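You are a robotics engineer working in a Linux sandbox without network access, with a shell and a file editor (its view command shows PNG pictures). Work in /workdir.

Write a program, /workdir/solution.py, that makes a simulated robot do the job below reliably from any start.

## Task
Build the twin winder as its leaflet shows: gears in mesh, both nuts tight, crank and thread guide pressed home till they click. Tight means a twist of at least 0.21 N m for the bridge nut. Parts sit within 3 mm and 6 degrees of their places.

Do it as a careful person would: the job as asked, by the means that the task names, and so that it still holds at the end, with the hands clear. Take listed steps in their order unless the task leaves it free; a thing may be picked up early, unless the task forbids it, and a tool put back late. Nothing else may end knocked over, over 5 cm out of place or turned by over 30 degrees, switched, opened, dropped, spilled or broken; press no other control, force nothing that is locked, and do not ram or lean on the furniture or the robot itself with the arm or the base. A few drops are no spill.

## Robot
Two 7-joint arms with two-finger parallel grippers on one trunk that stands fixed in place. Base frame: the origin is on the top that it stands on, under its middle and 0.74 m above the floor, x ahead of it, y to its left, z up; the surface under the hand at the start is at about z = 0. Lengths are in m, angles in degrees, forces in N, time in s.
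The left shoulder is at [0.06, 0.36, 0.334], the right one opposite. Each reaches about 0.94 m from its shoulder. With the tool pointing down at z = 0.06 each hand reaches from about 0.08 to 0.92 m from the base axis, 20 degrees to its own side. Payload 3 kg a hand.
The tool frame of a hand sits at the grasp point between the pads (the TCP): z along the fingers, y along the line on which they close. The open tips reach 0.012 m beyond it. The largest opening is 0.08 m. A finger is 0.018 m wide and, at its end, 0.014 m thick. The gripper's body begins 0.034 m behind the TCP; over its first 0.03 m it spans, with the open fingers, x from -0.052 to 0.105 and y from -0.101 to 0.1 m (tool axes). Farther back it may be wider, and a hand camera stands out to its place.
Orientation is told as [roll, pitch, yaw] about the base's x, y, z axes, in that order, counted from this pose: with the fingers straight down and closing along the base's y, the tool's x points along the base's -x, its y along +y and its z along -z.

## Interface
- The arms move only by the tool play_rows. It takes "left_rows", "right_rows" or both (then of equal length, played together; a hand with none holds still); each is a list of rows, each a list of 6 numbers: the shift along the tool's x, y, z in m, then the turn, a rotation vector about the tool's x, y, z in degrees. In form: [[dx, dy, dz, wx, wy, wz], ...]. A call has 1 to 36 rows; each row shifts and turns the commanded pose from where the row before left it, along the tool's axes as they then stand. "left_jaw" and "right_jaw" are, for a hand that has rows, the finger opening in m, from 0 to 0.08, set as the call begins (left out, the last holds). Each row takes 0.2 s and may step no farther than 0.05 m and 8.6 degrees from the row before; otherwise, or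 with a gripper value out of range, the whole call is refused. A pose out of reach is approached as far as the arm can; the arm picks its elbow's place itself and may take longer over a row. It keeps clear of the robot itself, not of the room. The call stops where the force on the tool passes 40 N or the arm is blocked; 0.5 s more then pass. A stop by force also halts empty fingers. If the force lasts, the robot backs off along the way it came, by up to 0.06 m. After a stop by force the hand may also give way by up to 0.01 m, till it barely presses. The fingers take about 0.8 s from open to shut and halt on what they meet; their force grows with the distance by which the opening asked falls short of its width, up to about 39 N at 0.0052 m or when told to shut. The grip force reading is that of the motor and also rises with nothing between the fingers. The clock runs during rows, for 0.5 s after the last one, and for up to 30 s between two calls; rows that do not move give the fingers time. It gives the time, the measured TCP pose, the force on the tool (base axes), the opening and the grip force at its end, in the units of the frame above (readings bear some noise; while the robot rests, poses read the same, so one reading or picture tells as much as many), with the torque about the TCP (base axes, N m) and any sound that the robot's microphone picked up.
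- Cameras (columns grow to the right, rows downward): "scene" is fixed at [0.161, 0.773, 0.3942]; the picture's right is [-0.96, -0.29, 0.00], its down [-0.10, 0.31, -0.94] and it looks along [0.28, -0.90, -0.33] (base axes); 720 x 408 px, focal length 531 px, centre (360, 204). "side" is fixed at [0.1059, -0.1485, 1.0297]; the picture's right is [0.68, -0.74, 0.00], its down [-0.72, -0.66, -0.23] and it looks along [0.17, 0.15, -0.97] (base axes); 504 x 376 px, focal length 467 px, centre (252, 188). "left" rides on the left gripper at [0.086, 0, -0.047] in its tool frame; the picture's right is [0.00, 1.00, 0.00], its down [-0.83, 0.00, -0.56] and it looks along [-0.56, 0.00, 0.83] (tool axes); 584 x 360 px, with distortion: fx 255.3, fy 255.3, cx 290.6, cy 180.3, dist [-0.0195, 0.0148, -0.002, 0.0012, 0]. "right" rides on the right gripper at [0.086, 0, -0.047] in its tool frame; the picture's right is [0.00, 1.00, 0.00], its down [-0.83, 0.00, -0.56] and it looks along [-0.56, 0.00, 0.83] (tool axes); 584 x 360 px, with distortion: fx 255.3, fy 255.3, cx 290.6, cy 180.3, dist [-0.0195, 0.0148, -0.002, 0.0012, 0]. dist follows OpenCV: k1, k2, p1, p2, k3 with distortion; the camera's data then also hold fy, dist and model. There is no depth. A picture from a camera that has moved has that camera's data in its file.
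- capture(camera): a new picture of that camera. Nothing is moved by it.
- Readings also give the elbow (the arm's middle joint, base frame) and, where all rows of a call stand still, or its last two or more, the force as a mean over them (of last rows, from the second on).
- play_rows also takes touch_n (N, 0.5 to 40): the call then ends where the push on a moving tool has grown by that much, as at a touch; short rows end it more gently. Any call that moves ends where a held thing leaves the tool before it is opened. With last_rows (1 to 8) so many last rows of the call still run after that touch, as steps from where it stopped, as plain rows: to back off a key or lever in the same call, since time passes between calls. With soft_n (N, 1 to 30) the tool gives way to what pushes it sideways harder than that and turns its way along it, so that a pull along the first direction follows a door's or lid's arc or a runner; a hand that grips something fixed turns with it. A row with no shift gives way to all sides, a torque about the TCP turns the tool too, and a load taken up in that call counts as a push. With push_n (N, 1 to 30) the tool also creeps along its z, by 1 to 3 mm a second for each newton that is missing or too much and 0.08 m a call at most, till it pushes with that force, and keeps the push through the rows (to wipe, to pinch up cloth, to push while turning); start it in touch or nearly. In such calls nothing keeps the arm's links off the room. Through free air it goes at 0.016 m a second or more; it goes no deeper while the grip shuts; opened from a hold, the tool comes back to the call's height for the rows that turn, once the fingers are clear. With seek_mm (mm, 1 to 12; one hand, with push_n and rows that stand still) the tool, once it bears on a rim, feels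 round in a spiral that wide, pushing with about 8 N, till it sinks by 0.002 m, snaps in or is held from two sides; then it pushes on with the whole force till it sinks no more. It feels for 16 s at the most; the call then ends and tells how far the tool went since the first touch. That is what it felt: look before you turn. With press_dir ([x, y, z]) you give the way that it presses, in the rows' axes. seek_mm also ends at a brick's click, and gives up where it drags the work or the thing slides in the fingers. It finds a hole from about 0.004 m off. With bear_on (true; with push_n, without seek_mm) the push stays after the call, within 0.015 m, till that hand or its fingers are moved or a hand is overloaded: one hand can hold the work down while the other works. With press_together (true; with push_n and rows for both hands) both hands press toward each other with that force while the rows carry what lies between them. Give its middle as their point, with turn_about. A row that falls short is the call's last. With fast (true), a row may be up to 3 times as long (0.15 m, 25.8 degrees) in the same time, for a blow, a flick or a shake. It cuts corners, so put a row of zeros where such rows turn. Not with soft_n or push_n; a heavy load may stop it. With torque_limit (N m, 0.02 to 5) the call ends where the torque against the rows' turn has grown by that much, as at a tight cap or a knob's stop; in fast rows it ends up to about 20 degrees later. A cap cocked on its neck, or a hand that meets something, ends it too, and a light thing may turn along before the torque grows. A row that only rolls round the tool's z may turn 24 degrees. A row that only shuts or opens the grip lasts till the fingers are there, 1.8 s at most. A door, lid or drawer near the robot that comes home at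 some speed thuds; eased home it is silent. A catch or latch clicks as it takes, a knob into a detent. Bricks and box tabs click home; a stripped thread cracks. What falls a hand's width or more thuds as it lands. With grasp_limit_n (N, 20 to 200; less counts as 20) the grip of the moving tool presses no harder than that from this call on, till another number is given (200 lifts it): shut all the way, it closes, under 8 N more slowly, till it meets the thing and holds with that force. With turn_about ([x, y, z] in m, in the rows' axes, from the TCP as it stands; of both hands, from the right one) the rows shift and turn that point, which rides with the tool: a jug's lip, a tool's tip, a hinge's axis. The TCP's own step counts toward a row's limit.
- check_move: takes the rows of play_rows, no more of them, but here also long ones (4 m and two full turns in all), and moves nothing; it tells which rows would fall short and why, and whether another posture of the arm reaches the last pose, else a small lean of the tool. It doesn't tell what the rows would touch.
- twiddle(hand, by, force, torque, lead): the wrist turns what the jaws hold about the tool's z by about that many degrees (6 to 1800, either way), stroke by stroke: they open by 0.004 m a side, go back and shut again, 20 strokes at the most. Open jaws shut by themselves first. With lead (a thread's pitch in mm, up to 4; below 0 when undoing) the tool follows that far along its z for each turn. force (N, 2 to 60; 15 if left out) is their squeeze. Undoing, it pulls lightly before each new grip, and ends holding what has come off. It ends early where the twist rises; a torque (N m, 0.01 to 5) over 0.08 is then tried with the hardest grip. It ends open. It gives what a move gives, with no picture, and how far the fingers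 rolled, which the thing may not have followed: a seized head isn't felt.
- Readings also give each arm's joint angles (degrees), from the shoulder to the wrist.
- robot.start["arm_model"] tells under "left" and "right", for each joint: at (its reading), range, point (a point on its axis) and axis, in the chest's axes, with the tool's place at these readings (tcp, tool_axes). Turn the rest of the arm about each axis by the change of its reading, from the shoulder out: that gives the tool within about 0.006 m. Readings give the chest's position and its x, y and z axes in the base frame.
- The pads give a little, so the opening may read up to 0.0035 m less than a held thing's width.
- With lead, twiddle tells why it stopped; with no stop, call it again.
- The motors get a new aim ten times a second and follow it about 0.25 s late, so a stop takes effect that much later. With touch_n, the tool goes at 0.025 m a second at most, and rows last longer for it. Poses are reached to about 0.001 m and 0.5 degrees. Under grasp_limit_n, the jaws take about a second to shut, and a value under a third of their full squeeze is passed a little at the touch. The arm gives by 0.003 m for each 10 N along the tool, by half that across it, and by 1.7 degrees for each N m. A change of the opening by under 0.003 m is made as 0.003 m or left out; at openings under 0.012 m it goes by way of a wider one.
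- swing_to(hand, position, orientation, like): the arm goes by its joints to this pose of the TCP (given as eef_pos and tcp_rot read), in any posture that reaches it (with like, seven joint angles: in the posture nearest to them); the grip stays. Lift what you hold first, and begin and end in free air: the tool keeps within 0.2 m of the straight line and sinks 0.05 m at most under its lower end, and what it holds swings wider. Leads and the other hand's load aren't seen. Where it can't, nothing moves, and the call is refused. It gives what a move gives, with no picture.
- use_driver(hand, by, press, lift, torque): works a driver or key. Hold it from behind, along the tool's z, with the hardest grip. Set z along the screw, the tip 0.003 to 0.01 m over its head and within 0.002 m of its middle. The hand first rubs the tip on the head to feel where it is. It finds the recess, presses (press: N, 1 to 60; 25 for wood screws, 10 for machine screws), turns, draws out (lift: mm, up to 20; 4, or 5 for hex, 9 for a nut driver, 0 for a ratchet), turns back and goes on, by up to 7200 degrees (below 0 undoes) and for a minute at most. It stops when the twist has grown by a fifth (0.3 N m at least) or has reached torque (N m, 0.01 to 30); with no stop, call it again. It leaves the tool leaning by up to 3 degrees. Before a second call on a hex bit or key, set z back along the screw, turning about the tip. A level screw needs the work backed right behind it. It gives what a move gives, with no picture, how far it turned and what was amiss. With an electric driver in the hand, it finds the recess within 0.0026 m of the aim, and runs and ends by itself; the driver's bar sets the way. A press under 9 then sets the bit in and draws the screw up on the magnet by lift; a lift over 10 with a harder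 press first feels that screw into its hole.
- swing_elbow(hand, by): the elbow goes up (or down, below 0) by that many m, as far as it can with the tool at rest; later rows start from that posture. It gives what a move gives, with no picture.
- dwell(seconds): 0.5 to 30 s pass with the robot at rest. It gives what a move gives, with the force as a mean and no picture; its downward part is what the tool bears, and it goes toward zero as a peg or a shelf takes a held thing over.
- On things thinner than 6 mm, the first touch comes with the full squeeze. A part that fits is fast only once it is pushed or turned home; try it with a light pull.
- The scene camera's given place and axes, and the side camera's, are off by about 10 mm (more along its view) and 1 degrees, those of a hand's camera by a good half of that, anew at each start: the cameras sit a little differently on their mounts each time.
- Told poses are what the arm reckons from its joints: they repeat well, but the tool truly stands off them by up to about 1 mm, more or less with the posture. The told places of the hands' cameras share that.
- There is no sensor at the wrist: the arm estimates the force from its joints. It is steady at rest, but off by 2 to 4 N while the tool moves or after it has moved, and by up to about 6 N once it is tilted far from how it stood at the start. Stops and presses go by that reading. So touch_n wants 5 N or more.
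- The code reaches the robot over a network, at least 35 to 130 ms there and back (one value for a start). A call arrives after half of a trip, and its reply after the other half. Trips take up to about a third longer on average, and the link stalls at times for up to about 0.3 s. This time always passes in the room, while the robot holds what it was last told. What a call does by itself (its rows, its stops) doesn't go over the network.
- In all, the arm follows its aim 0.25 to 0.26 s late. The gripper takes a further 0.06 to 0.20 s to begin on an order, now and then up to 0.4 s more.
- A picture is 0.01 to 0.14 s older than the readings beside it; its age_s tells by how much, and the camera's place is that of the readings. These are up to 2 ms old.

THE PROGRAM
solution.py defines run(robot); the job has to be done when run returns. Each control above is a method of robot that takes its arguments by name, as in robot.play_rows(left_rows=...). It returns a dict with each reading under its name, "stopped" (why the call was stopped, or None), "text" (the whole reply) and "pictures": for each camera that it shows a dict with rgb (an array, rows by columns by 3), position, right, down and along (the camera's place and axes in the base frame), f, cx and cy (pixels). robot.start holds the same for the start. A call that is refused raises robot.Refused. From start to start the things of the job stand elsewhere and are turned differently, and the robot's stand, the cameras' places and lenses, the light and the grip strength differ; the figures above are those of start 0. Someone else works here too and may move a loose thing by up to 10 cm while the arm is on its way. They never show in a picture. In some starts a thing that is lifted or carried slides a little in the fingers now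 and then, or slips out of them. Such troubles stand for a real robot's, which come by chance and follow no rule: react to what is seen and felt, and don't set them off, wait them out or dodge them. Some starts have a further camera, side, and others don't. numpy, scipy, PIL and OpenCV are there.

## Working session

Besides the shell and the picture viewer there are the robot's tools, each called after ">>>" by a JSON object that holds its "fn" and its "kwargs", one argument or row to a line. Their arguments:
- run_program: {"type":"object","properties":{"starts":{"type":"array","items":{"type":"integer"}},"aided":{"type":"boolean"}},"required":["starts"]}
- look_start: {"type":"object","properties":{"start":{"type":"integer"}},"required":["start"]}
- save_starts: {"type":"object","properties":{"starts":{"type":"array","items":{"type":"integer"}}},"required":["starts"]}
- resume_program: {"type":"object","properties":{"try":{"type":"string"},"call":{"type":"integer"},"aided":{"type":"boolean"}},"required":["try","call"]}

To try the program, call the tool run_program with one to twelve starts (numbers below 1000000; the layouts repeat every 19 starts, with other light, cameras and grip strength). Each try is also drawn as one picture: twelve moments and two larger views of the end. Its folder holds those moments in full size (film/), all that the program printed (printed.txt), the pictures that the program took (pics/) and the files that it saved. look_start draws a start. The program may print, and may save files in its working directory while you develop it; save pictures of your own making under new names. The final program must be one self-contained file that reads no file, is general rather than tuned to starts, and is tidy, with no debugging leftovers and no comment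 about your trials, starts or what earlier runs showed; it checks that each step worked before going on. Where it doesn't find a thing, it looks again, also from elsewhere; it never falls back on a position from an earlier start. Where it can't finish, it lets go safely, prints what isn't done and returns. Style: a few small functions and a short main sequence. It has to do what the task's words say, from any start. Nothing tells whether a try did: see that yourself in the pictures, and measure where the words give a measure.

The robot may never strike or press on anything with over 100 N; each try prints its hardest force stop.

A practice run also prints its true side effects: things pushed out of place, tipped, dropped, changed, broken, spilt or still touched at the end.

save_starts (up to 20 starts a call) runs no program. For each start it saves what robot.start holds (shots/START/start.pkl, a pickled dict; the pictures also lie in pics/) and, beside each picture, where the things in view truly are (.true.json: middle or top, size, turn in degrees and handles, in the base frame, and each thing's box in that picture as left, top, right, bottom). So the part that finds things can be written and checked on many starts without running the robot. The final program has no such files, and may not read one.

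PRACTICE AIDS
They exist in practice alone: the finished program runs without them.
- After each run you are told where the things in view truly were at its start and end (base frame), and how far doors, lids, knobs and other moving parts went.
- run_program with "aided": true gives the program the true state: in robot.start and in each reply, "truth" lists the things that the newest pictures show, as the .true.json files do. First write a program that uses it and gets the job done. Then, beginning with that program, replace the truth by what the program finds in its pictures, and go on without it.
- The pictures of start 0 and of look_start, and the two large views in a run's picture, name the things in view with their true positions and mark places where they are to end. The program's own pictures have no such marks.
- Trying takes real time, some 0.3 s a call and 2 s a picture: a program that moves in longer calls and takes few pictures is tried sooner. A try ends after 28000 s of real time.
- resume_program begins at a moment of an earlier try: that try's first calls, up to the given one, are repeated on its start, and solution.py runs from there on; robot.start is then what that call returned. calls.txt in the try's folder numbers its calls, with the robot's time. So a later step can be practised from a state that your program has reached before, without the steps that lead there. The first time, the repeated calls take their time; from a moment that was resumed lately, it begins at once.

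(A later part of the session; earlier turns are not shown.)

```bash
cd /workdir && cat src/c_kit.py src/g_robot.py src/h_bench.py src/k_hold.py
```

```text
# ---------------------------------------------------------------- the kit, in the frame of its base plate

COLOURS = ("red", "green")
MAT_TOP, PLATE_TOP, PARTS_TOP = 9.0, 25.0, 100.0
GEAR_ROW, REEL_ROW, RACK_XS, RACK_Y = -22, 38, (-105, -25, 40, 100), 245
GEAR_YS, POST_YS, REEL_YS, GUIDE_Y = (-50, -20, 10, 52), (100, -100), (10, -50), 75

PLATE = Shape(box(60, 120, PLATE_TOP - 0.6, PLATE_TOP,
                  holes=[*((GEAR_ROW, y, 8.5) for y in GEAR_YS), (REEL_ROW, GUIDE_Y, 5.3)]),
              *(rod(4, PLATE_TOP, PLATE_TOP + 51, x=GEAR_ROW, y=y) for y in POST_YS),
              *(rod(2.9, PLATE_TOP, PLATE_TOP + 41, x=REEL_ROW, y=y) for y in REEL_YS), spacing=4)
MAT = Shape(box(155, 360, 0, MAT_TOP, x=4), spacing=40)
HOLDERS = Shape(box(120, 16, MAT_TOP, 25, x=-2, y=RACK_Y), box(17.5, 17, MAT_TOP, 25.5, x=50.5, y=-255),
                box(60, 120, MAT_TOP, PLATE_TOP - 1),
                *(box(26, 4.5, MAT_TOP, 19, x=125, y=y) for y in (-70, 70)),
                *(box(66, 11, MAT_TOP, 17, y=y) for y in (-101, 101)), box(11, 126, MAT_TOP, 17), spacing=8)
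TABLE = Shape(box(1000, 1000, -100, 0), spacing=2000)
# The arms keep out of what lies past the table's ends and over its far right corner.
BEYOND, CORNER = Shape(box(1000, 200, 0, 1000), spacing=2000), Shape(box(200, 300, 0, 260, x=580, y=-630), spacing=60)
LEAFLET, LEAFLET_POSE = Shape(box(60, 207, 0, 305, x=60), spacing=20), shift(172) @ turn(y=30)
CLOTH = Shape(box(140, 130, 0, 80, x=20, y=550), spacing=100)


def gear(teeth, paint, shoulder, top):
    axle = [rod(7.5, 22, 36, paint), rod(4, 0.3, shoulder), *[rod(2.8, shoulder, top - 0.5)] * (top > shoulder + 1)]
    return Shape(wheel(teeth, 14, 22, paint), *axle, period=360 / teeth, near_misses=np.divide((-90, 90, 180), teeth),
                 toothless=Shape(rod(teeth, 14, 22, paint), *axle))


def reel(paint):
    return Shape(rod(14.9, 4, 44, paint), rod(15.5, 0, 4, "wood", bore=3.6), rod(15.5, 44, 48, "wood", bore=3.6),
                 reversible=True)


SHAPES = {
    "bush": Shape(rod(7.8, 0.2, 17.8, "brass", bore=4.4), reversible=True),
    "big gear": gear(30, "grey", 70, 80),
    "spindle gear": gear(12, "black", 49, 65),
    "idler gear": gear(18, "orange", 49.5, 50),
    "spacer": Shape(rod(9, 0, 32, bore=4.4), reversible=True),
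    "bar": Shape(box(16, 114, 0, 8, holes=[*((0, y, 5) for y in GEAR_YS), *((0, y, 4.5) for y in POST_YS)]),
                 period=360, near_misses=[180]),
    "nut": Shape(rod(14.7, 5, 14, "brass", bore=4), rod(8, 0, 5, "brass", bore=4)),
    "guide": Shape(rod(9, 43, 52), rod(9, 35, 39), rod(5, 0, 43)),
    "red reel": reel("red"),
    "green reel": reel("green"),
    "red bobbin": Shape(rod(12.5, 0, 13, "red", bore=3.3), reversible=True),
    "green bobbin": Shape(rod(12.5, 0, 13, "green", bore=3.3), reversible=True),
    "crank": Shape(rod(7.3, 8, 27, "red", x=30), rod(5.5, 4, 8, "red", x=30), rod(10, 0, 11, bore=3),
                   box(14.5, 6.8, 0, 4, x=21), period=360),
}
# The leaflet's order, with the place of each part's foot.
STEPS = [*(("bush", shift(GEAR_ROW, y, 15)) for y in GEAR_YS),
         *((f"{kind} gear", shift(GEAR_ROW, y, 19))
           for kind, y in zip(("spindle", "idler", "spindle", "big"), GEAR_YS)),
         *(("spacer", shift(GEAR_ROW, y, PLATE_TOP)) for y in POST_YS),
         ("bar", shift(GEAR_ROW, 0, 57)),
         *(("nut", shift(GEAR_ROW, y, 65)) for y in POST_YS),
         ("guide", shift(REEL_ROW, GUIDE_Y, 16)),
         *((f"{colour} reel", shift(REEL_ROW, y, PLATE_TOP)) for colour, y in zip(COLOURS, REEL_YS)),
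         *((f"{colour} bobbin", shift(GEAR_ROW, y, 68)) for colour, y in zip(COLOURS, REEL_YS)),
         ("crank", shift(GEAR_ROW, GEAR_YS[-1], 90) @ turn(z=-90))]


@dataclass
class Fit:
    """How a part goes home: the height over its seat at which it meets its mate, and the push (N) and twist that
    work it down. For a part that may sit tight also the force (N) to press it with, the height of the face to
    press on and the gap that the fingertips leave for a pin there."""
    entry: float
    push: float
    twist: float
    press: float = 0.0
    face: float = 0.0
    gap: float = 13.0
    clicks: bool = False
    tries: int = 15


FITS = {"bush": Fit(10, 12, 10, 12, 18, gap=0), "big gear": Fit(14, 8, 2), "spindle gear": Fit(14, 8, 4),
        "idler gear": Fit(14, 8, 3), "spacer": Fit(51, 14, 6, 12, 32), "bar": Fit(42, 14, 0.4),
        "nut": Fit(11, 0, 0, 8, 14), "guide": Fit(9, 8, 5, 31, 53, gap=0, clicks=True, tries=5),
        "crank": Fit(9, 8, 3, 31, 11, gap=0, clicks=True),
        **{f"{colour} reel": Fit(41, 14, 6, 12, 48) for colour in COLOURS},
        **{f"{colour} bobbin": Fit(16, 14, 6, 12, 13) for colour in COLOURS}}


class Part:
    """A piece of the kit. Its pose is None while it is carried or lost."""

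    def __init__(self, kind, place=None):
        self.kind, self.place, self.shape, self.fit = kind, place, SHAPES[kind], FITS[kind]
        self.pose = self.last_seen = None
        self.fitted, self.tried = False, []

    def lose(self, near):
        self.pose, self.last_seen = None, near

# ---------------------------------------------------------------- driving one arm

REST = np.array([0, -8, 0, 143, 0, 50, 0])
# Bends of shoulder, elbow and wrist that hold the hand high over the table.
RAISED = ((-14, 129, 65), (12, 103, 65), (-30, 148, 55), (-25, 105, 75))


class Setback(Exception):
    """A step did not work out as planned."""


class Arm:
    """An arm's readings and moves. `aim` is the pose last commanded, `load` the part in its fingers."""

    def __init__(self, robot, side):
        self.robot, self.side = robot, side
        self.mount_error, self.told_error, self.heard = np.eye(4), np.eye(4), ""
        self.palette = self.load = self.in_hand = self.grasp = self.other = None
        self.knocks = 0
        chest = shift(*np.multiply(robot.start["chest position"], 1000))
        chest[:3, :3] = Rotation.from_matrix(np.transpose(robot.start["chest axes"])).as_matrix()
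        self.chain = Chain(robot.start["arm_model"][side], chest)
        self.outward = np.sign(self.chain.foot[1, 3])
        self.read(robot.start)

    def read(self, reply, aim=None):
        """Takes in a call's readings, and tells whether the call ran to its end."""
        self.reply, self.joints = reply, np.array(reply[f"{self.side}_joint angles"])
        self.gap = reply[f"{self.side}_finger_gap"] * 1000
        self.tool = shift(*np.multiply(reply[f"{self.side}_eef_pos"], 1000))
        self.tool[:3, :3] = Rotation.from_euler("xyz", reply[f"{self.side}_tcp_rot"], degrees=True).as_matrix()
        self.tool = self.told_error @ self.tool @ FLIP
        self.heard += str(reply.get("heard", ""))
        ended = not reply["stopped"] and "out of reach" not in reply["text"]
        self.aim = aim if ended and aim is not None else self.tool
        return ended

    def stopped_by(self, *causes):
        return any(cause in str(self.reply["stopped"]) for cause in causes)

    def lag(self):
        """What to add to an aim to make up for how far the tool falls short of it."""
        return self.aim @ inv(self.tool)

    def turned(self, angle):
        """The tool's pose after a turn about the load's axis."""
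        return self.tool @ self.in_hand @ turn(z=angle) @ inv(self.in_hand)

    def hand(self):
        return hand_at(self.tool, self.gap)

    def parked(self):
        return self.tool[1, 3] * self.outward > 480 and abs(self.joints - REST)[1:].max() < 10

    def rest(self, work=np.eye(4)):
        """A posture out of the other arm's way. Where that works near this shoulder, it faces right away."""
        x, y = (self.chain.foot - work)[:2, 3]
        if np.hypot(x, y) > 280 and self.parked():
            return self.joints
        bearing = 70 if np.hypot(x, y) > 280 else np.clip(np.degrees(np.arctan2(y * self.outward, x)) % 360, 70, 158)
        return np.r_[bearing * self.outward * round(self.chain.axes[0, 2]), REST[1:]]

    def move(self, *targets, step=11.0, jaw=None, wait=0, **options):
        """Goes from pose to pose, by at most `step` a row, then waits so many rows. Tells whether it arrived."""
        rows = []
        for start, end in itertools.pairwise([self.aim, *targets]):
            way = inv(start) @ end
            count = int(max(norm(way[:3, 3]) / step, norm(rotvec(way)) / min(8, 2 * step))) + 1
            spin = rotvec(way) / count
            rows += [[*(turn(*-i * spin)[:3, :3] @ way[:3, 3] / count / 1000), *spin] for i in range(count)]
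        rows = np.r_[rows, np.zeros((wait, 6))].tolist()
        if jaw is not None:
            options[f"{self.side}_jaw"] = float(np.clip(jaw, 0, 80)) / 1000
        if "push_n" in options:
            options["press_dir"] = (-self.aim[2, :3]).tolist()
        for at in range(0, len(rows), 36):
            reply = self.robot.play_rows(**{f"{self.side}_rows": rows[at:at + 36]}, **options)
            if not self.read(reply, None if "push_n" in options else targets[-1]):
                return False
        return True

    def swing(self, joints):
        """Goes to the posture by the joints, or else by rows along the same way. Tells whether it arrived."""
        tools = self.chain.tools(np.linspace(self.joints, joints, 13))
        angles = Rotation.from_matrix((tools[-1] @ FLIP)[:3, :3]).as_euler("xyz", degrees=True)
        try:
            reply = self.robot.swing_to(hand=self.side, position=(tools[-1, :3, 3] / 1000).tolist(),
                                        orientation=angles.tolist(), like=joints.tolist())
            self.read(reply, self.told_error @ tools[-1])
        except self.robot.Refused:
            self.move(*self.told_error @ tools[1:]); log("  by rows", joints.round(), self.joints)
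        if self.stopped_by("force", "blocked"):
            self.knocks += 1
            raise Setback(f"the {self.side} arm met something on its way")
        return norm((self.tool - tools[-1])[:3] * [50, 50, 50, 1]) < 8

    def view(self):
        view = View(self.robot.capture(camera=self.side)["pictures"][self.side], self)
        view.screens.append((fingers(round(self.gap)), self.tool))
        return view

# ---------------------------------------------------------------- the bench: what stands where, and how to get about


class Bench:
    """Both arms and all that is known about the things in front of them."""

    def __init__(self, robot):
        self.robot, self.arms = robot, [Arm(robot, side) for side in SIDES]
        self.arms[0].other, self.arms[1].other = self.arms[::-1]
        self.plate, self.parts = None, [Part(*step) for step in STEPS]

    def clicked(self):
        return any(sound in arm.heard for sound in ("click", "snap") for arm in self.arms)

    def furniture(self):
        room = [(TABLE, np.eye(4)), (BEYOND, shift(y=1150)), (BEYOND, shift(y=-1150)), *self.tall_things()]
        return room if self.plate is None else [*room, (CLOTH, self.plate), (CORNER, self.plate)]

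    def tall_things(self):
        body = [(TRUNK, np.eye(4)), *((FOOT, arm.chain.foot) for arm in self.arms)]
        return body if self.plate is None else [*body, (LEAFLET, self.plate @ LEAFLET_POSE)]

    def things(self, *but):
        kit = [] if self.plate is None else [(shape, self.plate) for shape in (MAT, HOLDERS, PLATE)]
        return kit + [(part.shape, part.pose) for part in self.parts if part.pose is not None and part not in but]

    def around(self, point, radius, *but):
        """What stands on the table or the mat within that radius of the point."""
        return [(shape, pose) for shape, pose in self.things(*but)[1:] + self.tall_things()
                if shape.distance(apply(inv(pose), point[None]))[0] < radius]

    def ground(self, points):
        """The height of the table, the mat or a holder under each point."""
        x, y, _ = np.moveaxis(apply(inv(self.plate), points), -1, 0)
        return np.max([high[2] * ((x > low[0]) & (x < high[0]) & (y > low[1]) & (y < high[1]))
                       for shape in (MAT, HOLDERS) for low, high in zip(shape.low, shape.high)], 0)

    def room(self, arm, joints, other_joints):
        return np.minimum(arm.chain.own_room(joints, self.furniture()),
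                          arm.chain.shared_room(joints, arm.other.chain, np.atleast_2d(other_joints)))

    def postures(self, arm, paths, other_joints):
        """For each path of tool poses: how awkward it is at best, and the posture at its start."""
        seeds = arm.chain.seeds(paths[:, -1])
        chosen, costs = [seeds.reshape(-1, 7)], []
        for poses in np.repeat(paths, seeds.shape[1], 0).swapaxes(0, 1)[::-1]:
            joints, reached = arm.chain.solve(poses, chosen[-1], *((9, 0) if costs else (22, 0.15)))
            room = self.room(arm, joints, other_joints)
            strain = (10 / arm.chain.margin(joints).min(1)) ** 2 + (10 / np.maximum(room, 1)) ** 2
            costs.append(np.where(reached & (room > 2), strain + abs(joints[:, [2, 4]]).sum(1) / 100, np.inf))
            chosen.append(joints)
        costs = np.max(costs, 0).reshape(seeds.shape[:2])
        best = np.arange(len(paths)), costs.argmin(1)
        return costs[best], chosen[-1].reshape(seeds.shape)[best]

    def gaps(self, arm, joints):
        """How much room the arm and its load have to spare in each of the postures."""
        tools = arm.chain.tools(joints)
        moving = hand_at(tools, arm.gap) + ([(arm.load.shape, tools @ arm.in_hand)] if arm.load else [])
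        standing = [*self.furniture(), (TABLE, shift(z=80)), *self.things(arm.load), *arm.other.hand()]
        return np.minimum(self.room(arm, joints, arm.other.joints), clearance(moving, standing) - 5)

    def routes(self, arm, goal):
        """The free ways to a posture, straight or by raised ones, the shortest first."""
        @functools.cache
        def is_free(start, end):
            count = 10 + int(abs(stops[end] - stops[start]).max() / 5)
            gaps = self.gaps(arm, np.linspace(stops[start], stops[end], count, endpoint=False))
            return (gaps > np.minimum(0, gaps[0] - 2 + np.arange(count))).all()

        straight = np.linspace(arm.joints, goal, 5)
        tools = arm.chain.tools(straight)
        tools[:, 2, 3] = 330
        raised = np.r_[arm.chain.solve(tools, straight, 6)[0],
                       [[joints[0] + joints[2], lean, 0, elbow, 0, wrist, joints[6]] for lean, elbow, wrist in RAISED
                        for joints in (*straight[::2], straight[2] * (np.arange(7) == 6))]]
        stops = np.vstack([arm.joints, raised[self.gaps(arm, raised) > 3], goal])
        routes = [[0, *by, -1] for count in range(3) for by in itertools.permutations(range(1, len(stops) - 1), count)]
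        for route in sorted(routes, key=lambda route: (norm(np.diff(stops[route], axis=0), axis=1) + 50).sum()):
            if all(is_free(*leg) for leg in sorted(itertools.pairwise(route), key=min)):
                yield np.vstack([arm.chain.stages(*leg) for leg in itertools.pairwise(stops[route])])

    def travel(self, arm, joints):
        for attempt in (1, 2, 4):
            routes = list(itertools.islice(self.routes(arm, joints), attempt))
            if abs(joints - arm.joints).max() < 1 or routes and all(map(arm.swing, routes[-1])):
                return
            log("NOWAY", arm.side, len(routes), arm.joints.round(), joints.round(), arm.other.joints.round())
        raise Setback(f"the {arm.side} arm found no way")

    def park(self, arm, work=np.eye(4)):
        """Clears the arm away from the place of work, after the other one if that stands in its way."""
        if next(self.routes(arm, arm.rest(work)), None) is None:
            self.travel(arm.other, arm.other.rest())
        self.travel(arm, arm.rest(work))

    def send(self, arm, joints, work):
        self.park(arm.other, work)
        self.travel(arm, joints)

    def view(self, arm):
        view = arm.view()
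        view.screens += self.tall_things() + arm.other.hand()
        return view

    def look(self, arm, point, distance, bearing, slant=34):
        """A view of the point, as nearly as can be towards that bearing and at that slant from straight down."""
        offsets = np.array(list(itertools.product(range(-180, 180, 20), (0, -15, 15), (0, 40, 100))))
        tools = np.array([shift(*point) @ turn(z=bearing + yaw) @ turn(y=34 - slant + pitch) @ FLIP
                          @ shift(*-CAMERA_AT - (distance + more) * CAMERA_ALONG) for yaw, pitch, more in offsets])
        standing = [*self.furniture(), (TABLE, shift(z=PARTS_TOP)), *arm.other.hand()]
        free = clearance(hand_at(tools, arm.gap), standing, 20) >= 20
        costs, joints = self.postures(arm, tools[:, None], arm.other.joints)
        costs = np.where(free, costs + norm(offsets / [40, 20, 60], axis=1), np.inf)
        if costs.min() == np.inf:
            raise Setback(f"the {arm.side} arm cannot look there")
        self.travel(arm, joints[costs.argmin()])
        return self.view(arm)

# ---------------------------------------------------------------- getting a part into the hand


def locate(bench, part, views):
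    """Refines the part's pose in new views, and forgets it if they don't show the part there."""
    screens = bench.around(part.pose[:3, 3], 120, part)
    guesses = [part.pose, best_shift(part.shape, part.pose, views, 1.5 * flat_grid(7), screens)]
    score, pose = max((settle(part.shape, guess, views, screens) for guess in guesses), key=first)
    log("  locate", round(score, 2), middle_of(part.shape, pose) - middle_of(part.shape, part.pose), rotvec(inv(part.pose) @ pose))
    shot(bench, views[-1], [(part.shape, pose)], screens)
    lenient = len(part.tried) > 2 or any(arm.load for arm in bench.arms)
    part.last_seen, part.pose = part.pose, pose if score > (0.35 if lenient else 0.5) else None
    if part.pose is None:
        raise Setback(f"the {part.kind} is not where it was")


def check_hold(arm):
    part = arm.load
    if arm.gap < 2.5:
        arm.load = None
        part.lose(arm.tool)
    if arm.gap < arm.grasp.width - 4.5:
        raise Setback(f"the {part.kind} has slipped")


def take(bench, arm, part, grasp, views=()):
    """From some way off: looks, comes in and closes the fingers on the part."""
    views = [*views, bench.view(arm)]
    arm.move(part.pose @ grasp.tool @ shift(z=-STANDOFF), jaw=grasp.opening)
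    locate(bench, part, [*views, bench.view(arm)])
    tool = part.pose @ grasp.tool
    if norm(rotvec(inv(arm.tool) @ tool)) > 25:
        raise Setback(f"the {part.kind} lies another way round")
    if clearance(hand_at(tool[None], grasp.opening), bench.things(part) + arm.other.hand())[0] < -1.5:
        raise Setback(f"there is no room for the fingers at the {part.kind}")
    arm.move(tool @ shift(z=8 - STANDOFF), tool, step=5, touch_n=9)
    if norm((arm.tool - tool)[:3, 3]) > 3:
        part.pose = None
        raise Setback(f"the fingers did not get round the {part.kind}")
    arm.move(arm.aim, jaw=0, wait=2)
    if not -4.5 < arm.gap - grasp.width < 4.5:
        arm.move(arm.aim, jaw=grasp.opening, wait=2)
        part.lose(tool)
        raise Setback(f"the fingers did not close on the {part.kind}")
    arm.load, arm.grasp, arm.in_hand = part, grasp, inv(arm.tool) @ part.pose


def withdraw(arm):
    back = arm.tool @ shift(z=-55)
    arm.move(back, hovering(back), step=20)


def release(arm):
    arm.load = None
    arm.move(arm.aim, jaw=arm.grasp.width + 7)
    withdraw(arm)


def sight_load(arm, view):
    """Learns how the part sits in the fingers. One view tells its height poorly, so only a large change counts."""
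    def slid(x, _=None):
        return arm.tool @ nudge(x) @ arm.in_hand

    def sunk(depth):
        start = np.r_[-depth * arm.tool[2, :3], 0, 0, 0]
        x = start + fit(shape, [view], lambda x, _: slid(start + x), [3, 3, 3, 1, 3, 3], [6, 4, 3, 2, 2])
        return likeness(shape, slid(x), [view]) - 0.05 * (depth > 0), x

    shape = arm.load.shape
    keep(arm, view)
    if arm.load.kind == "guide":  # It swings easily between the pads, and its bare tip hardly shows.
        found = fit(shape, [view], slid, [3, 3, 0.2, 0.5, 8, 3], [4, 3, 2, 2, 2, 2])
    else:
        _, found = max(map(sunk, (0, 3, 6)), key=first)
        log("  free", found)
        if abs(found[2]) < 1.8:
            found = fit(shape, [view], slid, [3, 3, 0.1, 0.5, 2, 3], [3, 2, 2], start=found)
    arm.in_hand = nudge(found) @ arm.in_hand
    log("  hand", found, round(likeness(shape, arm.tool @ arm.in_hand, [view]), 2))


def hand_over(bench, giver, handover):
    part, taker = giver.load, giver.other
    sight_load(giver, bench.view(giver))
    cost, grasp, giving, taking = handover.plan(giver, Grasp(inv(giver.in_hand), giver.grasp.width))
    if cost == np.inf:
        raise Setback(f"the {part.kind} cannot be handed over")
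    bench.travel(giver, giving)
    check_hold(giver)
    part.pose = giver.tool @ giver.in_hand
    bench.travel(taker, taking)
    take(bench, taker, part, grasp, [bench.view(giver)])
    release(giver)
    bench.park(giver)
    part.pose = None


def carry(bench, arm, landing):
    """Takes the load to above the landing, and tells the pose that it is to have there."""
    cost, pose, joints = landing.plan(arm, arm.grasp)
    if cost == np.inf:
        raise Setback(f"there is no room to set the {arm.load.kind} down")
    bench.send(arm, joints, pose)
    return pose


def set_down(bench, arm, landing):
    part = arm.load
    tool = carry(bench, arm, landing) @ inv(arm.in_hand)
    arm.move(shift(z=45) @ tool)
    arm.move(shift(z=-5) @ tool, step=3, touch_n=5)
    if (arm.tool - tool)[2, 3] > 25:
        raise Setback(f"the {part.kind} did not get down to the mat")
    part.lose(arm.tool)
    release(arm)
    recognise(bench, look_round(bench, part.last_seen[:3, 3]))


def come_over(bench, tools, opening):
    """Brings a hand to a little above the handiest of these poses. Tells the arm and that pose."""
    cramped = tightness(bench, shift(z=4) @ tools, opening + 3)
    cost, arm, tool, joints = min(((cost + effort + 2 * arm.parked(), arm, tool, joints) for arm in bench.arms
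                                   for cost, tool, effort, joints in zip(cramped, tools, *strain(bench, arm, tools))),
                                  key=first)
    if cost == np.inf:
        raise Setback("neither hand gets over the place")
    bench.send(arm, joints, tool)
    arm.move(shift(z=14) @ tool, jaw=opening)
    return arm, tool


def shove(bench, part):
    """Slides a part that no hand gets round a little way, to where there is more room."""
    middle, points = middle_of(part.shape, part.pose), apply(part.pose, part.shape.rims[:, :3])
    ways = spun(shift(*middle[:2], points[:, 2].min() + 15) @ turn(z=yaw_of(bench.plate)), 90)
    ends = [(part.shape, ways @ shift(16, 0, 4) @ inv(ways) @ part.pose)]
    room = clearance(ends, bench.tall_things(), 80.0) + 20 * clearance(ends, bench.things(part), 2.0)
    for way in ways[np.argsort(-room)[:3]]:
        behind = way @ shift(apply(inv(way), points)[:, 0].min() - 13)
        tools = np.vstack([behind @ turn(y=lean) @ spun(FLIP, 180) for lean in (0, 12, 24)])
        with contextlib.suppress(Setback):
            arm, tool = come_over(bench, tools, part.shape.size / 2)
            arm.move(tool, shift(*20 * way[:3, 0]) @ tool, step=3, touch_n=9)
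            withdraw(arm)
            break
    part.lose(part.pose)


def pick(bench, part, seat):
    """Gets the part, or what is in its way, into a hand. Tells which arm has it and for what landing."""
    plan = plan_pick(bench, part, seat)
    if plan is None:
        shove(bench, part)
        raise Setback(f"no hand gets round the {part.kind}")
    part, arm, grasp, joints, goal = plan
    part.tried.append((arm, part.pose @ grasp.tool))
    bench.send(arm, joints, part.pose)
    take(bench, arm, part, grasp)
    part.pose = None
    arm.move(hovering(arm.aim), step=20)
    check_hold(arm)
    if isinstance(goal, Handover):
        hand_over(bench, arm, goal)
        return arm.other, goal.landing
    return arm, goal


def recover(bench):
    """Brings the hands clear and lays down what they hold."""
    for arm in sorted(bench.arms, key=lambda arm: arm.load is not None):
        if arm.load:
            arm.load.pose = None
            arm.move(hovering(arm.tool), step=10)
            upright, as_held = (min(mat_landings(bench, arm.load, pose), key=lambda spot: spot.cost(arm, arm.grasp))
                                for pose in (np.eye(4), FLIP @ inv(arm.grasp.tool)))
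            set_down(bench, arm, upright if upright.cost(arm, arm.grasp) < np.inf else as_held)
        elif arm.tool[2, 3] < HOVER - 10 or norm((arm.tool - arm.other.tool)[:3, 3]) < 100:
            withdraw(arm)
```

```bash
cd /workdir && cat src/a_geom.py src/d_see.py; cat dv.py mk t51.py t34.py t42.py
```

```text
"""Builds the twin winder. Lengths are in mm, angles in degrees, poses are 4 x 4 matrices."""
import contextlib
import copy
import functools
import itertools
import operator
from dataclasses import dataclass

import cv2
import numpy as np
from scipy import ndimage
from scipy.spatial.transform import Rotation

# ---------------------------------------------------------------- poses


def shift(x=0.0, y=0.0, z=0.0):
    pose = np.eye(4)
    pose[:3, 3] = x, y, z
    return pose


def turn(x=0.0, y=0.0, z=0.0):
    """The pose of a rotation vector."""
    pose = np.eye(4)
    pose[:3, :3] = cv2.Rodrigues(np.radians([x, y, z]))[0]
    return pose


def rotvec(pose):
    axis = (pose - pose.mT)[..., [2, 0, 1], [1, 2, 0]]
    angle = np.arctan2(norm(axis, axis=-1), np.linalg.trace(pose[..., :3, :3]) - 1)
    return unit(axis) * np.degrees(angle)[..., None]


def nudge(step):
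    return shift(*step[:3]) @ turn(*step[3:])


def apply(pose, points):
    return points @ pose[..., :3, :3].mT + pose[..., None, :3, 3]


def unit(vectors):
    return vectors / (norm(vectors, axis=-1, keepdims=True) + 1e-9)


def tilt_of(pose):
    return np.degrees(np.arccos(np.clip(pose[..., 2, 2], -1, 1)))


def yaw_of(pose):
    return np.degrees(np.arctan2(pose[1, 0], pose[0, 0]))


def wrapped(angle, period=360.0):
    return (angle + period / 2) % period - period / 2


inv, norm, first = np.linalg.inv, np.linalg.norm, operator.itemgetter(0)
FLIP = turn(y=180)

# ---------------------------------------------------------------- seeing


class View:
    """An undistorted picture with the camera's pose. `screens` are the shapes that may hide things in it."""

    def __init__(self, picture, arm):
        self.lens = np.array([[picture["f"], 0, picture["cx"]],
                              [0, picture.get("fy", picture["f"]), picture["cy"]], [0, 0, 1]])
        self.size = picture["rgb"].shape[1::-1]
        maps = cv2.initUndistortRectifyMap(self.lens, np.array(picture.get("dist", np.zeros(5)), float), None,
                                           self.lens, self.size, cv2.CV_32FC1)
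        self.rgb = cv2.remap(np.ascontiguousarray(picture["rgb"]), *maps, cv2.INTER_CUBIC,
                             borderMode=cv2.BORDER_REPLICATE)
        self.log = np.log(cv2.GaussianBlur(self.rgb.astype(np.float32), (0, 0), 0.6) + 40)
        self.told = shift(*np.multiply(picture["position"], 1000))
        axes = np.transpose([picture["right"], picture["down"], picture["along"]])
        self.told[:3, :3] = Rotation.from_matrix(axes).as_matrix()
        self.screens = []
        self.correct(arm)

    def correct(self, arm):
        self.pose, self.palette = arm.told_error @ self.told @ arm.mount_error, arm.palette

    def pixels(self, in_camera):
        return (in_camera @ self.lens.T)[..., :2] / np.maximum(in_camera[..., 2:], 1e-3)

    def project(self, points):
        return self.pixels(apply(inv(self.pose), points))

    def on_level(self, pixels, level):
        rays = np.c_[pixels, np.ones(len(pixels))] @ inv(self.lens).T @ self.pose[:3, :3].T
        return self.pose[:3, 3] + rays * (level - self.pose[2, 3]) / np.minimum(rays[:, 2:], -0.01)

    def paints(self):
        return self.palette[tuple(cv2.split(cv2.GaussianBlur(self.rgb, (0, 0), 0.6) // 4))]

    def blurred(self, image=None):
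        """This view with its picture, or another in its place, blurred enough to smooth a gear's teeth."""
        view = copy.copy(self)
        view.log = cv2.GaussianBlur(self.log if image is None else image, (0, 0), 1.6)
        return view

    def shows(self, points, screens=()):
        pixels = self.project(points)
        shown = ((pixels > 4) & (pixels < np.subtract(self.size, 5))).all(-1)
        for shape, pose in [*self.screens, *screens]:
            local = apply(inv(pose), np.r_[points[shown], [self.pose[:3, 3]]])
            shown[shown] = ~shape.hides(local[:-1], local[-1])
        return shown


def sample(image, pixels):
    """Image values at an array of places that has two leading axes."""
    return cv2.remap(image, pixels.astype(np.float32), None, cv2.INTER_LINEAR, borderMode=cv2.BORDER_REPLICATE)


def palette_for(mat_colour):
    """A table of the likeliest paint for every colour, for a camera that shows the mat in this log colour."""
    colours = np.log(np.indices((64, 64, 64)).transpose(1, 2, 3, 0) * 4 + 41.5) - mat_colour
    colours = colours @ [[1 / 3, 1, 0.5], [1 / 3, -1, 0.5], [1 / 3, 0, -1]]
    return np.argmax([(8 + (((colours - paint[:3]) / paint[3:]) ** 2).sum(-1)) ** -6 / np.prod(paint[3:])
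                      for paint in PAINTS.values()], 0).astype(np.uint8)


def outline_in(view, shape, pose, screens=()):
    """The shape's visible edge points (in its own frame), their pixels and their normals in the picture."""
    relative = inv(view.pose) @ pose
    points, tangents = shape.contour(inv(relative)[:3, 3])
    shown = view.shows(apply(pose, points), screens)
    points, tangents = points[shown], tangents[shown]
    pixels = view.pixels(apply(relative, points))
    along = unit(view.pixels(apply(relative, points + 0.1 * tangents)) - pixels)
    return points, pixels, along[:, ::-1] * [1, -1]


def nearest_edges(view, pixels, normals, reach):
    """How far along each normal the best edge lies, and how clear it is."""
    steps = np.arange(-reach - 1, reach + 1.1, 0.5)
    profile = sample(view.log, pixels[:, None] + steps[:, None] * normals[:, None])
    slope = norm(profile[:, 2:] - profile[:, :-2], axis=-1)
    before, peak, after = slope[:, :-2], slope[:, 1:-1], slope[:, 2:]
    clear = (peak >= before) * (peak > after) * peak ** 2 / (peak ** 2 + 0.05 ** 2)
    best = np.arange(len(pixels)), (clear * np.exp(-(steps[2:-2] / reach) ** 2)).argmax(1)
    between = 0.25 * (after - before)[best] / np.maximum((2 * peak - before - after)[best], 1e-6)
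    return steps[2:-2][best[1]] + np.clip(between, -0.25, 0.25), clear[best]


def fit(shape, views, model, spread, reaches, screens=(), start=0.0):
    """Finds the numbers for which model(numbers, view), the shape's pose, lies on the pictures' edges.

    `spread` tells how far from zero each number is expected, `reaches` how far to look for edges in each round.
    """
    spread = np.array(spread, float)
    numbers = np.zeros(len(spread)) + start
    for reach in reaches:
        slopes, misses, weights = [np.zeros((0, len(spread)))], [[]], [[]]
        for view in views:
            points, pixels, normals = outline_in(view, shape, model(numbers, view), screens)
            if len(points):
                varied = np.array([model(numbers + 0.01 * step, view) for step in np.eye(len(spread))])
                slopes.append(((view.project(apply(varied, points)) - pixels) * normals).sum(-1).T / 0.01)
                miss, clear = nearest_edges(view, pixels, normals, reach)
                misses.append(miss)
                weights.append(clear)
        slopes, misses, weights = map(np.concatenate, (slopes, misses, weights))
        step = np.zeros(len(spread))
        for tolerance in (reach, reach / 2, reach / 4, reach / 4):
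            weighed = slopes.T * weights / (1 + ((misses - slopes @ step) / tolerance) ** 2) ** 2 / reach ** 2
            step = np.linalg.solve(weighed @ slopes + np.diag(spread ** -2), weighed @ misses - numbers / spread ** 2)
        numbers = numbers + step
    return numbers


def likeness(shape, pose, views, screens=()):
    """From 0 to 1: how well the pictures' edges and paints bear out that the shape is there."""
    edges, paints = [np.zeros(5)], [[0]]
    for view in views:
        _, pixels, normals = outline_in(view, shape, pose, screens)
        if len(pixels):
            miss, clear = nearest_edges(view, pixels, normals, 2.5)
            edges.append(clear * np.exp(-(miss / 1.5) ** 2))
        points, paint = shape.surface((inv(pose) @ view.pose)[:3, 3], pose[2, :3])
        shown = view.shows(apply(pose, points), screens)
        columns, rows = view.project(apply(pose, points[shown])).round().astype(int).T
        paints.append(view.paints[rows, columns] == paint[shown])
    edges, paints = np.concatenate(edges), np.concatenate(paints)
    return edges.sum() / max(len(edges), 20 * len(views)) * min(1, 0.5 + 1.2 * paints.mean())


def closest_views(views, point, count):
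    views = [view for view in views if view.shows(point[None])[0]]
    return sorted(views, key=lambda view: norm(view.pose[:3, 3] - point))[:count]


class PaintCloud:
    """For each small cell over the table: the share of the views that show each paint there."""
    CELL, CORNER, CELLS = 2.5, np.array([-60, -640, -2.5]), (280, 480, 36)

    def __init__(self, views, ground):
        self.ground = ground(np.mgrid[:self.CELLS[0], :self.CELLS[1], :1].T[0] * self.CELL + self.CORNER)
        votes = np.zeros((*self.CELLS[::-1], PART_PAINTS + 1), np.uint8)
        for view in views:
            grid = np.mgrid[3:view.size[0]:6, 3:view.size[1]:6].T
            open_table = view.shows(view.on_level(grid.reshape(-1, 2), 0)).reshape(grid.shape[:2])
            usable = cv2.resize(cv2.erode(open_table.astype(np.uint8), None), view.size)
            marks = np.dstack([view.paints == paint for paint in range(PART_PAINTS)] + [usable]) * usable[..., None]
            for level, layer in enumerate(votes):
                to_picture = view.lens @ (inv(view.pose) @ shift(*self.CORNER) @ shift(z=level * self.CELL))[:3]
                layer += cv2.warpPerspective(marks, to_picture[:, [0, 1, 3]] * [self.CELL, self.CELL, 1],
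                                             self.CELLS[:2], flags=cv2.WARP_INVERSE_MAP | cv2.INTER_NEAREST)
        for layer in votes:
            layer[:] = layer * np.float32(255) / (layer[..., -1:] + np.float32(1))
        self.shares = votes

    def cells(self, points):
        cells = np.clip((points - self.CORNER) / self.CELL + 0.5, 0, np.subtract(self.CELLS, 1)).astype(int)
        return cells[..., 2], cells[..., 1], cells[..., 0]

    def lumps(self, paint, radius):
        """The places where the paint is thick over about that radius, the thickest first."""
        shares = ndimage.uniform_filter(self.shares[..., paint], (2, 3, 3))
        thick = cv2.GaussianBlur((shares.max(0) / 255) ** 3, (0, 0), 0.6 * radius / self.CELL)
        rows, columns = np.nonzero((thick == ndimage.maximum_filter(thick, 11)) & (thick > 0.06))
        cells = np.c_[columns, rows, np.average(np.indices((self.CELLS[2], len(rows)))[0], 0,
                                                (shares[:, rows, columns] + 1.0) ** 8)]
        return cells[np.argsort(-thick[rows, columns])] * self.CELL + self.CORNER

    def rise(self, points):
        """How far each set of points has to go up to rest on the ground."""
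        return (self.ground[self.cells(points)[1:]] - points[..., 2]).max(-1)

    def best_pose(self, shape, place, turns):
        """The resting pose near the place in which the shape's upper faces best match the paints, and how well."""
        skin = shape.skin[np.linspace(0, len(shape.skin) - 1, 80).astype(int)]
        turns = turns @ shift(*-shape.centre[0])
        points = apply(turns, skin[:, :3] - skin[:, 3:6])[:, None]
        rims = apply(turns, shape.rims[::3, :3])[:, None]
        weights = np.clip(turns[:, None, 2, :3] @ skin[:, 3:6].T + 0.3, 0, 1)
        places = np.tile(place, (len(turns), 1))
        for stride in (4.5, 1.5) if shape.radius[0] < 20 else (22, 6, 1.5):
            places = places[:, None] + stride * flat_grid(2)
            places[..., 2] += self.rise(places[:, :, None] + rims)
            shares = self.shares[(*self.cells(places[:, :, None] + points), shape.paints[skin[:, 6].astype(int)])]
            scores = (shares * weights).sum(-1) / weights.sum(-1) / 255
            places = places[np.arange(len(turns)), scores.argmax(1)]
        best = scores.max(1).argmax()
        return scores.max(), shift(*places[best]) @ turns[best]


def flat_grid(count):
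    return np.mgrid[-count:count + 1, -count:count + 1, :1].reshape(3, -1).T.astype(float)


def best_shift(shape, pose, views, offsets, screens=()):
    """The pose, shifted by that offset which puts most of its outline on edges."""
    scores = np.zeros(len(offsets))
    for view in views:
        points, _, normals = outline_in(view, shape, pose, screens)
        if len(points):
            pixels = view.project(apply(pose, points) + offsets[:, None])
            across, along = (((sample(view.log, pixels + step) - sample(view.log, pixels - step)) ** 2).sum(-1)
                             for step in (normals, normals[:, ::-1] * [1, -1]))
            scores += (across / (across + 4 * along + 0.1 ** 2)).sum(1)
    return shift(*offsets[np.argmax(scores - 1e-3 * norm(offsets, axis=1))]) @ pose
import glob,pickle,time,json,sys
exec(''.join(open(f).read() for f in sorted(glob.glob('/workdir/src/*.py'))))
from dev0 import loadpics,sheet,rect,proj
np.set_printoptions(precision=2,suppress=True,linewidth=170)
def overlay(view,items,centre=None,half=45,k=5,screens=()):
    if centre is None: x0=y0=0; im=view.rgb
    else:
        c=view.project(np.array([centre],float))[0]; x0,y0=int(c[0])-half,int(c[1])-half
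        im=cv2.warpAffine(view.rgb,np.float32([[1,0,-x0],[0,1,-y0]]),(2*half,2*half))
    im=cv2.resize(im,None,fx=k,fy=k,interpolation=cv2.INTER_CUBIC)
    for shape,pose in items:
        for u,v in outline_in(view,shape,pose,screens)[1]:
            cv2.circle(im,(int(round((u-x0+.5)*k-.5)),int(round((v-y0+.5)*k-.5))),1 if k>1 else 0,(0,255,255),-1)
    return im
def edgescore(shape,views,pose):
    s=[]
    for v in views:
        _,px,n,_=outline_in(v,shape,pose)
        if len(px):
            g=norm(sample(v.log,(px+.6*n)[None])-sample(v.log,(px-.6*n)[None]),axis=-1)[0]; s.append(np.sqrt(g))
    return np.concatenate(s).mean()
_logf=None
def log(*a):
    global _logf
    import os
    if '/runs/' in os.getcwd():
        if _logf is None or _logf.name!=os.getcwd()+'/log.txt': _logf=open(os.getcwd()+'/log.txt','a')
        print(*a,file=_logf,flush=True)
    else: print(*a)
def P(T): return np.r_[T[:3,3],rotvec(T)].round(2)
def shot(b,v,items,screens=()):
    cv2.imwrite(f'm{b.robot.n}.jpg',overlay(v,items,k=2,screens=screens)[...,::-1],[cv2.IMWRITE_JPEG_QUALITY,92])
def keep(arm,v):
    pickle.dump(dict(jpg=cv2.imencode('.png',v.rgb)[1],lens=v.lens,pose=v.pose,tool=arm.tool,in_hand=arm.in_hand,kind=arm.load.kind,gap=arm.gap,side=arm.side),open(f'sl_{arm.robot.n}.pkl','wb'))
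#!/usr/bin/env python3
"builds the self-contained solution from src"
import glob,re,sys
s=''.join(open(f).read() for f in sorted(glob.glob('/workdir/src/*.py')))
out=[]
for l in s.split('\n'):
    if re.match(r'\s*(log|shot|keep|checkpoint)\(|\s*best=\(cost',l): continue
    out.append(re.sub(r'; (log\(|missing\[0\]\.score).*','',l))
s='\n'.join(out).replace('def __init__(self, kind, place=None)','def __init__(self, kind, place)')
compile(s,'solution','exec')
assert not re.search(r'(?<![.\w])(log|shot|keep|checkpoint|P)\(',s)
open(sys.argv[1] if len(sys.argv)>1 else '/workdir/solution.py','w').write(s)
print(len(out),'lines; over 120 columns:',sum(len(l)>120 for l in out))
from t42 import *
import sys
def seated_view(run,s,ck):
    b=load(s,run,ck); T=open(f'runs/{run}_start{s}/log.txt').read()
    k=len(re.findall(r'capture',T.split(f'== CHECKPOINT {ck} ')[0]))
    fs=sorted(f for f in glob.glob(f'runs/{run}_start{s}/pics/*.png') if not f.split('/')[-1].startswith('000'))
    fs.sort(key=lambda f:int(f.split('/')[-1].split('_')[0]))
    n=int(fs[k-1].split('/')[-1].split('_')[0]); return b,views(b,s,run,n,n,22)[0],[p for p in b.parts if p.fitted][-1]
if __name__=='__main__':
    ims=[]
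    for run,s in (('044',67),('044',63),('044',66),('026',28),('044',62)):
        ck=int(re.search(r'CHECKPOINT (\d+) idler',open(f'runs/{run}_start{s}/log.txt').read())[1])
        b,v,p=seated_view(run,s,ck); ims.append(overlay(v,[(p.shape,p.pose)],middle_of(p.shape,p.pose),45,3))
    cv2.imwrite('v/a.png',np.hstack(ims)[...,::-1])
from harness import *
def sl(run,s,kind=None):
    out=[]
    pal={a['side']:a['palette'] for a in pickle.load(open(f'cache/survey{s}.pkl','rb'))['arms']}
    for f in sorted(glob.glob(f'runs/{run}_start{s}/sl_*.pkl'),key=lambda f:int(re.search(r'sl_(\d+)',f)[1])):
        d=pickle.load(open(f,'rb'))
        if kind and kind not in d['kind']: continue
        v=View.__new__(View); v.rgb=cv2.imdecode(d.pop('jpg'),1); v.lens=d['lens']; v.pose=d['pose']; v.size=v.rgb.shape[1::-1]; v.palette=pal[d['side']]
        v.log=np.log(cv2.GaussianBlur(v.rgb.astype(np.float32),(0,0),.6)+40); v.screens=[(fingers(round(d['gap'])),d['tool'])]
        d['view']=v; d['n']=int(re.search(r'sl_(\d+)',f)[1]); d['shape']=SHAPES[d['kind']]; out.append(d)
    return out
def show(d,pose=None,half=55,k=3):
    pose=d['tool']@d['in_hand'] if pose is None else pose
    return overlay(d['view'],[(d['shape'],pose)],middle_of(d['shape'],d['tool']@d['in_hand']),half,k)
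if __name__=='__main__':
    A=sl('026',27,'guide'); B=sl('026',37,'guide'); C=sl('026',28,'guide')
    print([d['n'] for d in A],[d['n'] for d in B],[d['n'] for d in C])
    ims=[show(d,half=75,k=3)[:,90:-90] for d in (A[1],A[-1],B[2],B[18],C[1])]
    cv2.imwrite('v/a.png',np.hstack(ims)[...,::-1])
from harness import *
import fake,types
def load(s,run,ck):
    r=types.SimpleNamespace(start=pickle.load(open(f'cache/start{s}.pkl','rb')),n=0); b=Bench(r); restore(b,pickle.load(open(f'runs/{run}_start{s}/ck_{ck}.pkl','rb'))); return b
def views(b,s,run,lo,hi,gap=25):
    V=[]
    for f in sorted(glob.glob(f'runs/{run}_start{s}/pics/*.png')):
        n,side=f.split('/')[-1][:-4].split('_')
        if lo<=int(n)<=hi and side in SIDES:
            j=json.load(open(f[:-3]+'json')); j['rgb']=cv2.imread(f)[...,::-1]; arm=b.arms[SIDES.index(side)]
            v=View(j,arm); cam=shift(*CAMERA_AT); cam[:3,:3]=np.c_[[0,1,0],np.cross(CAMERA_ALONG,[0,1,0]),CAMERA_ALONG]
            v.screens=[(fingers(gap),arm.told_error@v.told@inv(cam))]+b.tall_things(); V.append(v)
    return V
COL=np.array([(0,0,0),(200,160,0),(255,255,255),(0,160,0),(255,120,0),(200,0,0),(220,170,120),(150,150,120),(80,80,60),(90,40,30),(140,80,30),(0,0,200),(120,200,120)],np.uint8)
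if __name__=='__main__':
    b=load(42,'034',390); V=views(b,42,'034',532,543); g=b.parts[13]; g.pose=None
    p=np.array([336,299,45.])
    ims=[overlay(v,[],p,30,3) for v in V]; W=[copy.copy(v) for v in V]
    for w in W: w.rgb=COL[w.paints]
    cv2.imwrite('v/a.png',np.vstack([np.hstack(ims),np.hstack([overlay(v,[],p,30,3) for v in W])])[...,::-1])
    cl=PaintCloud(V,b.ground); print(cl.lumps(2,9))
```

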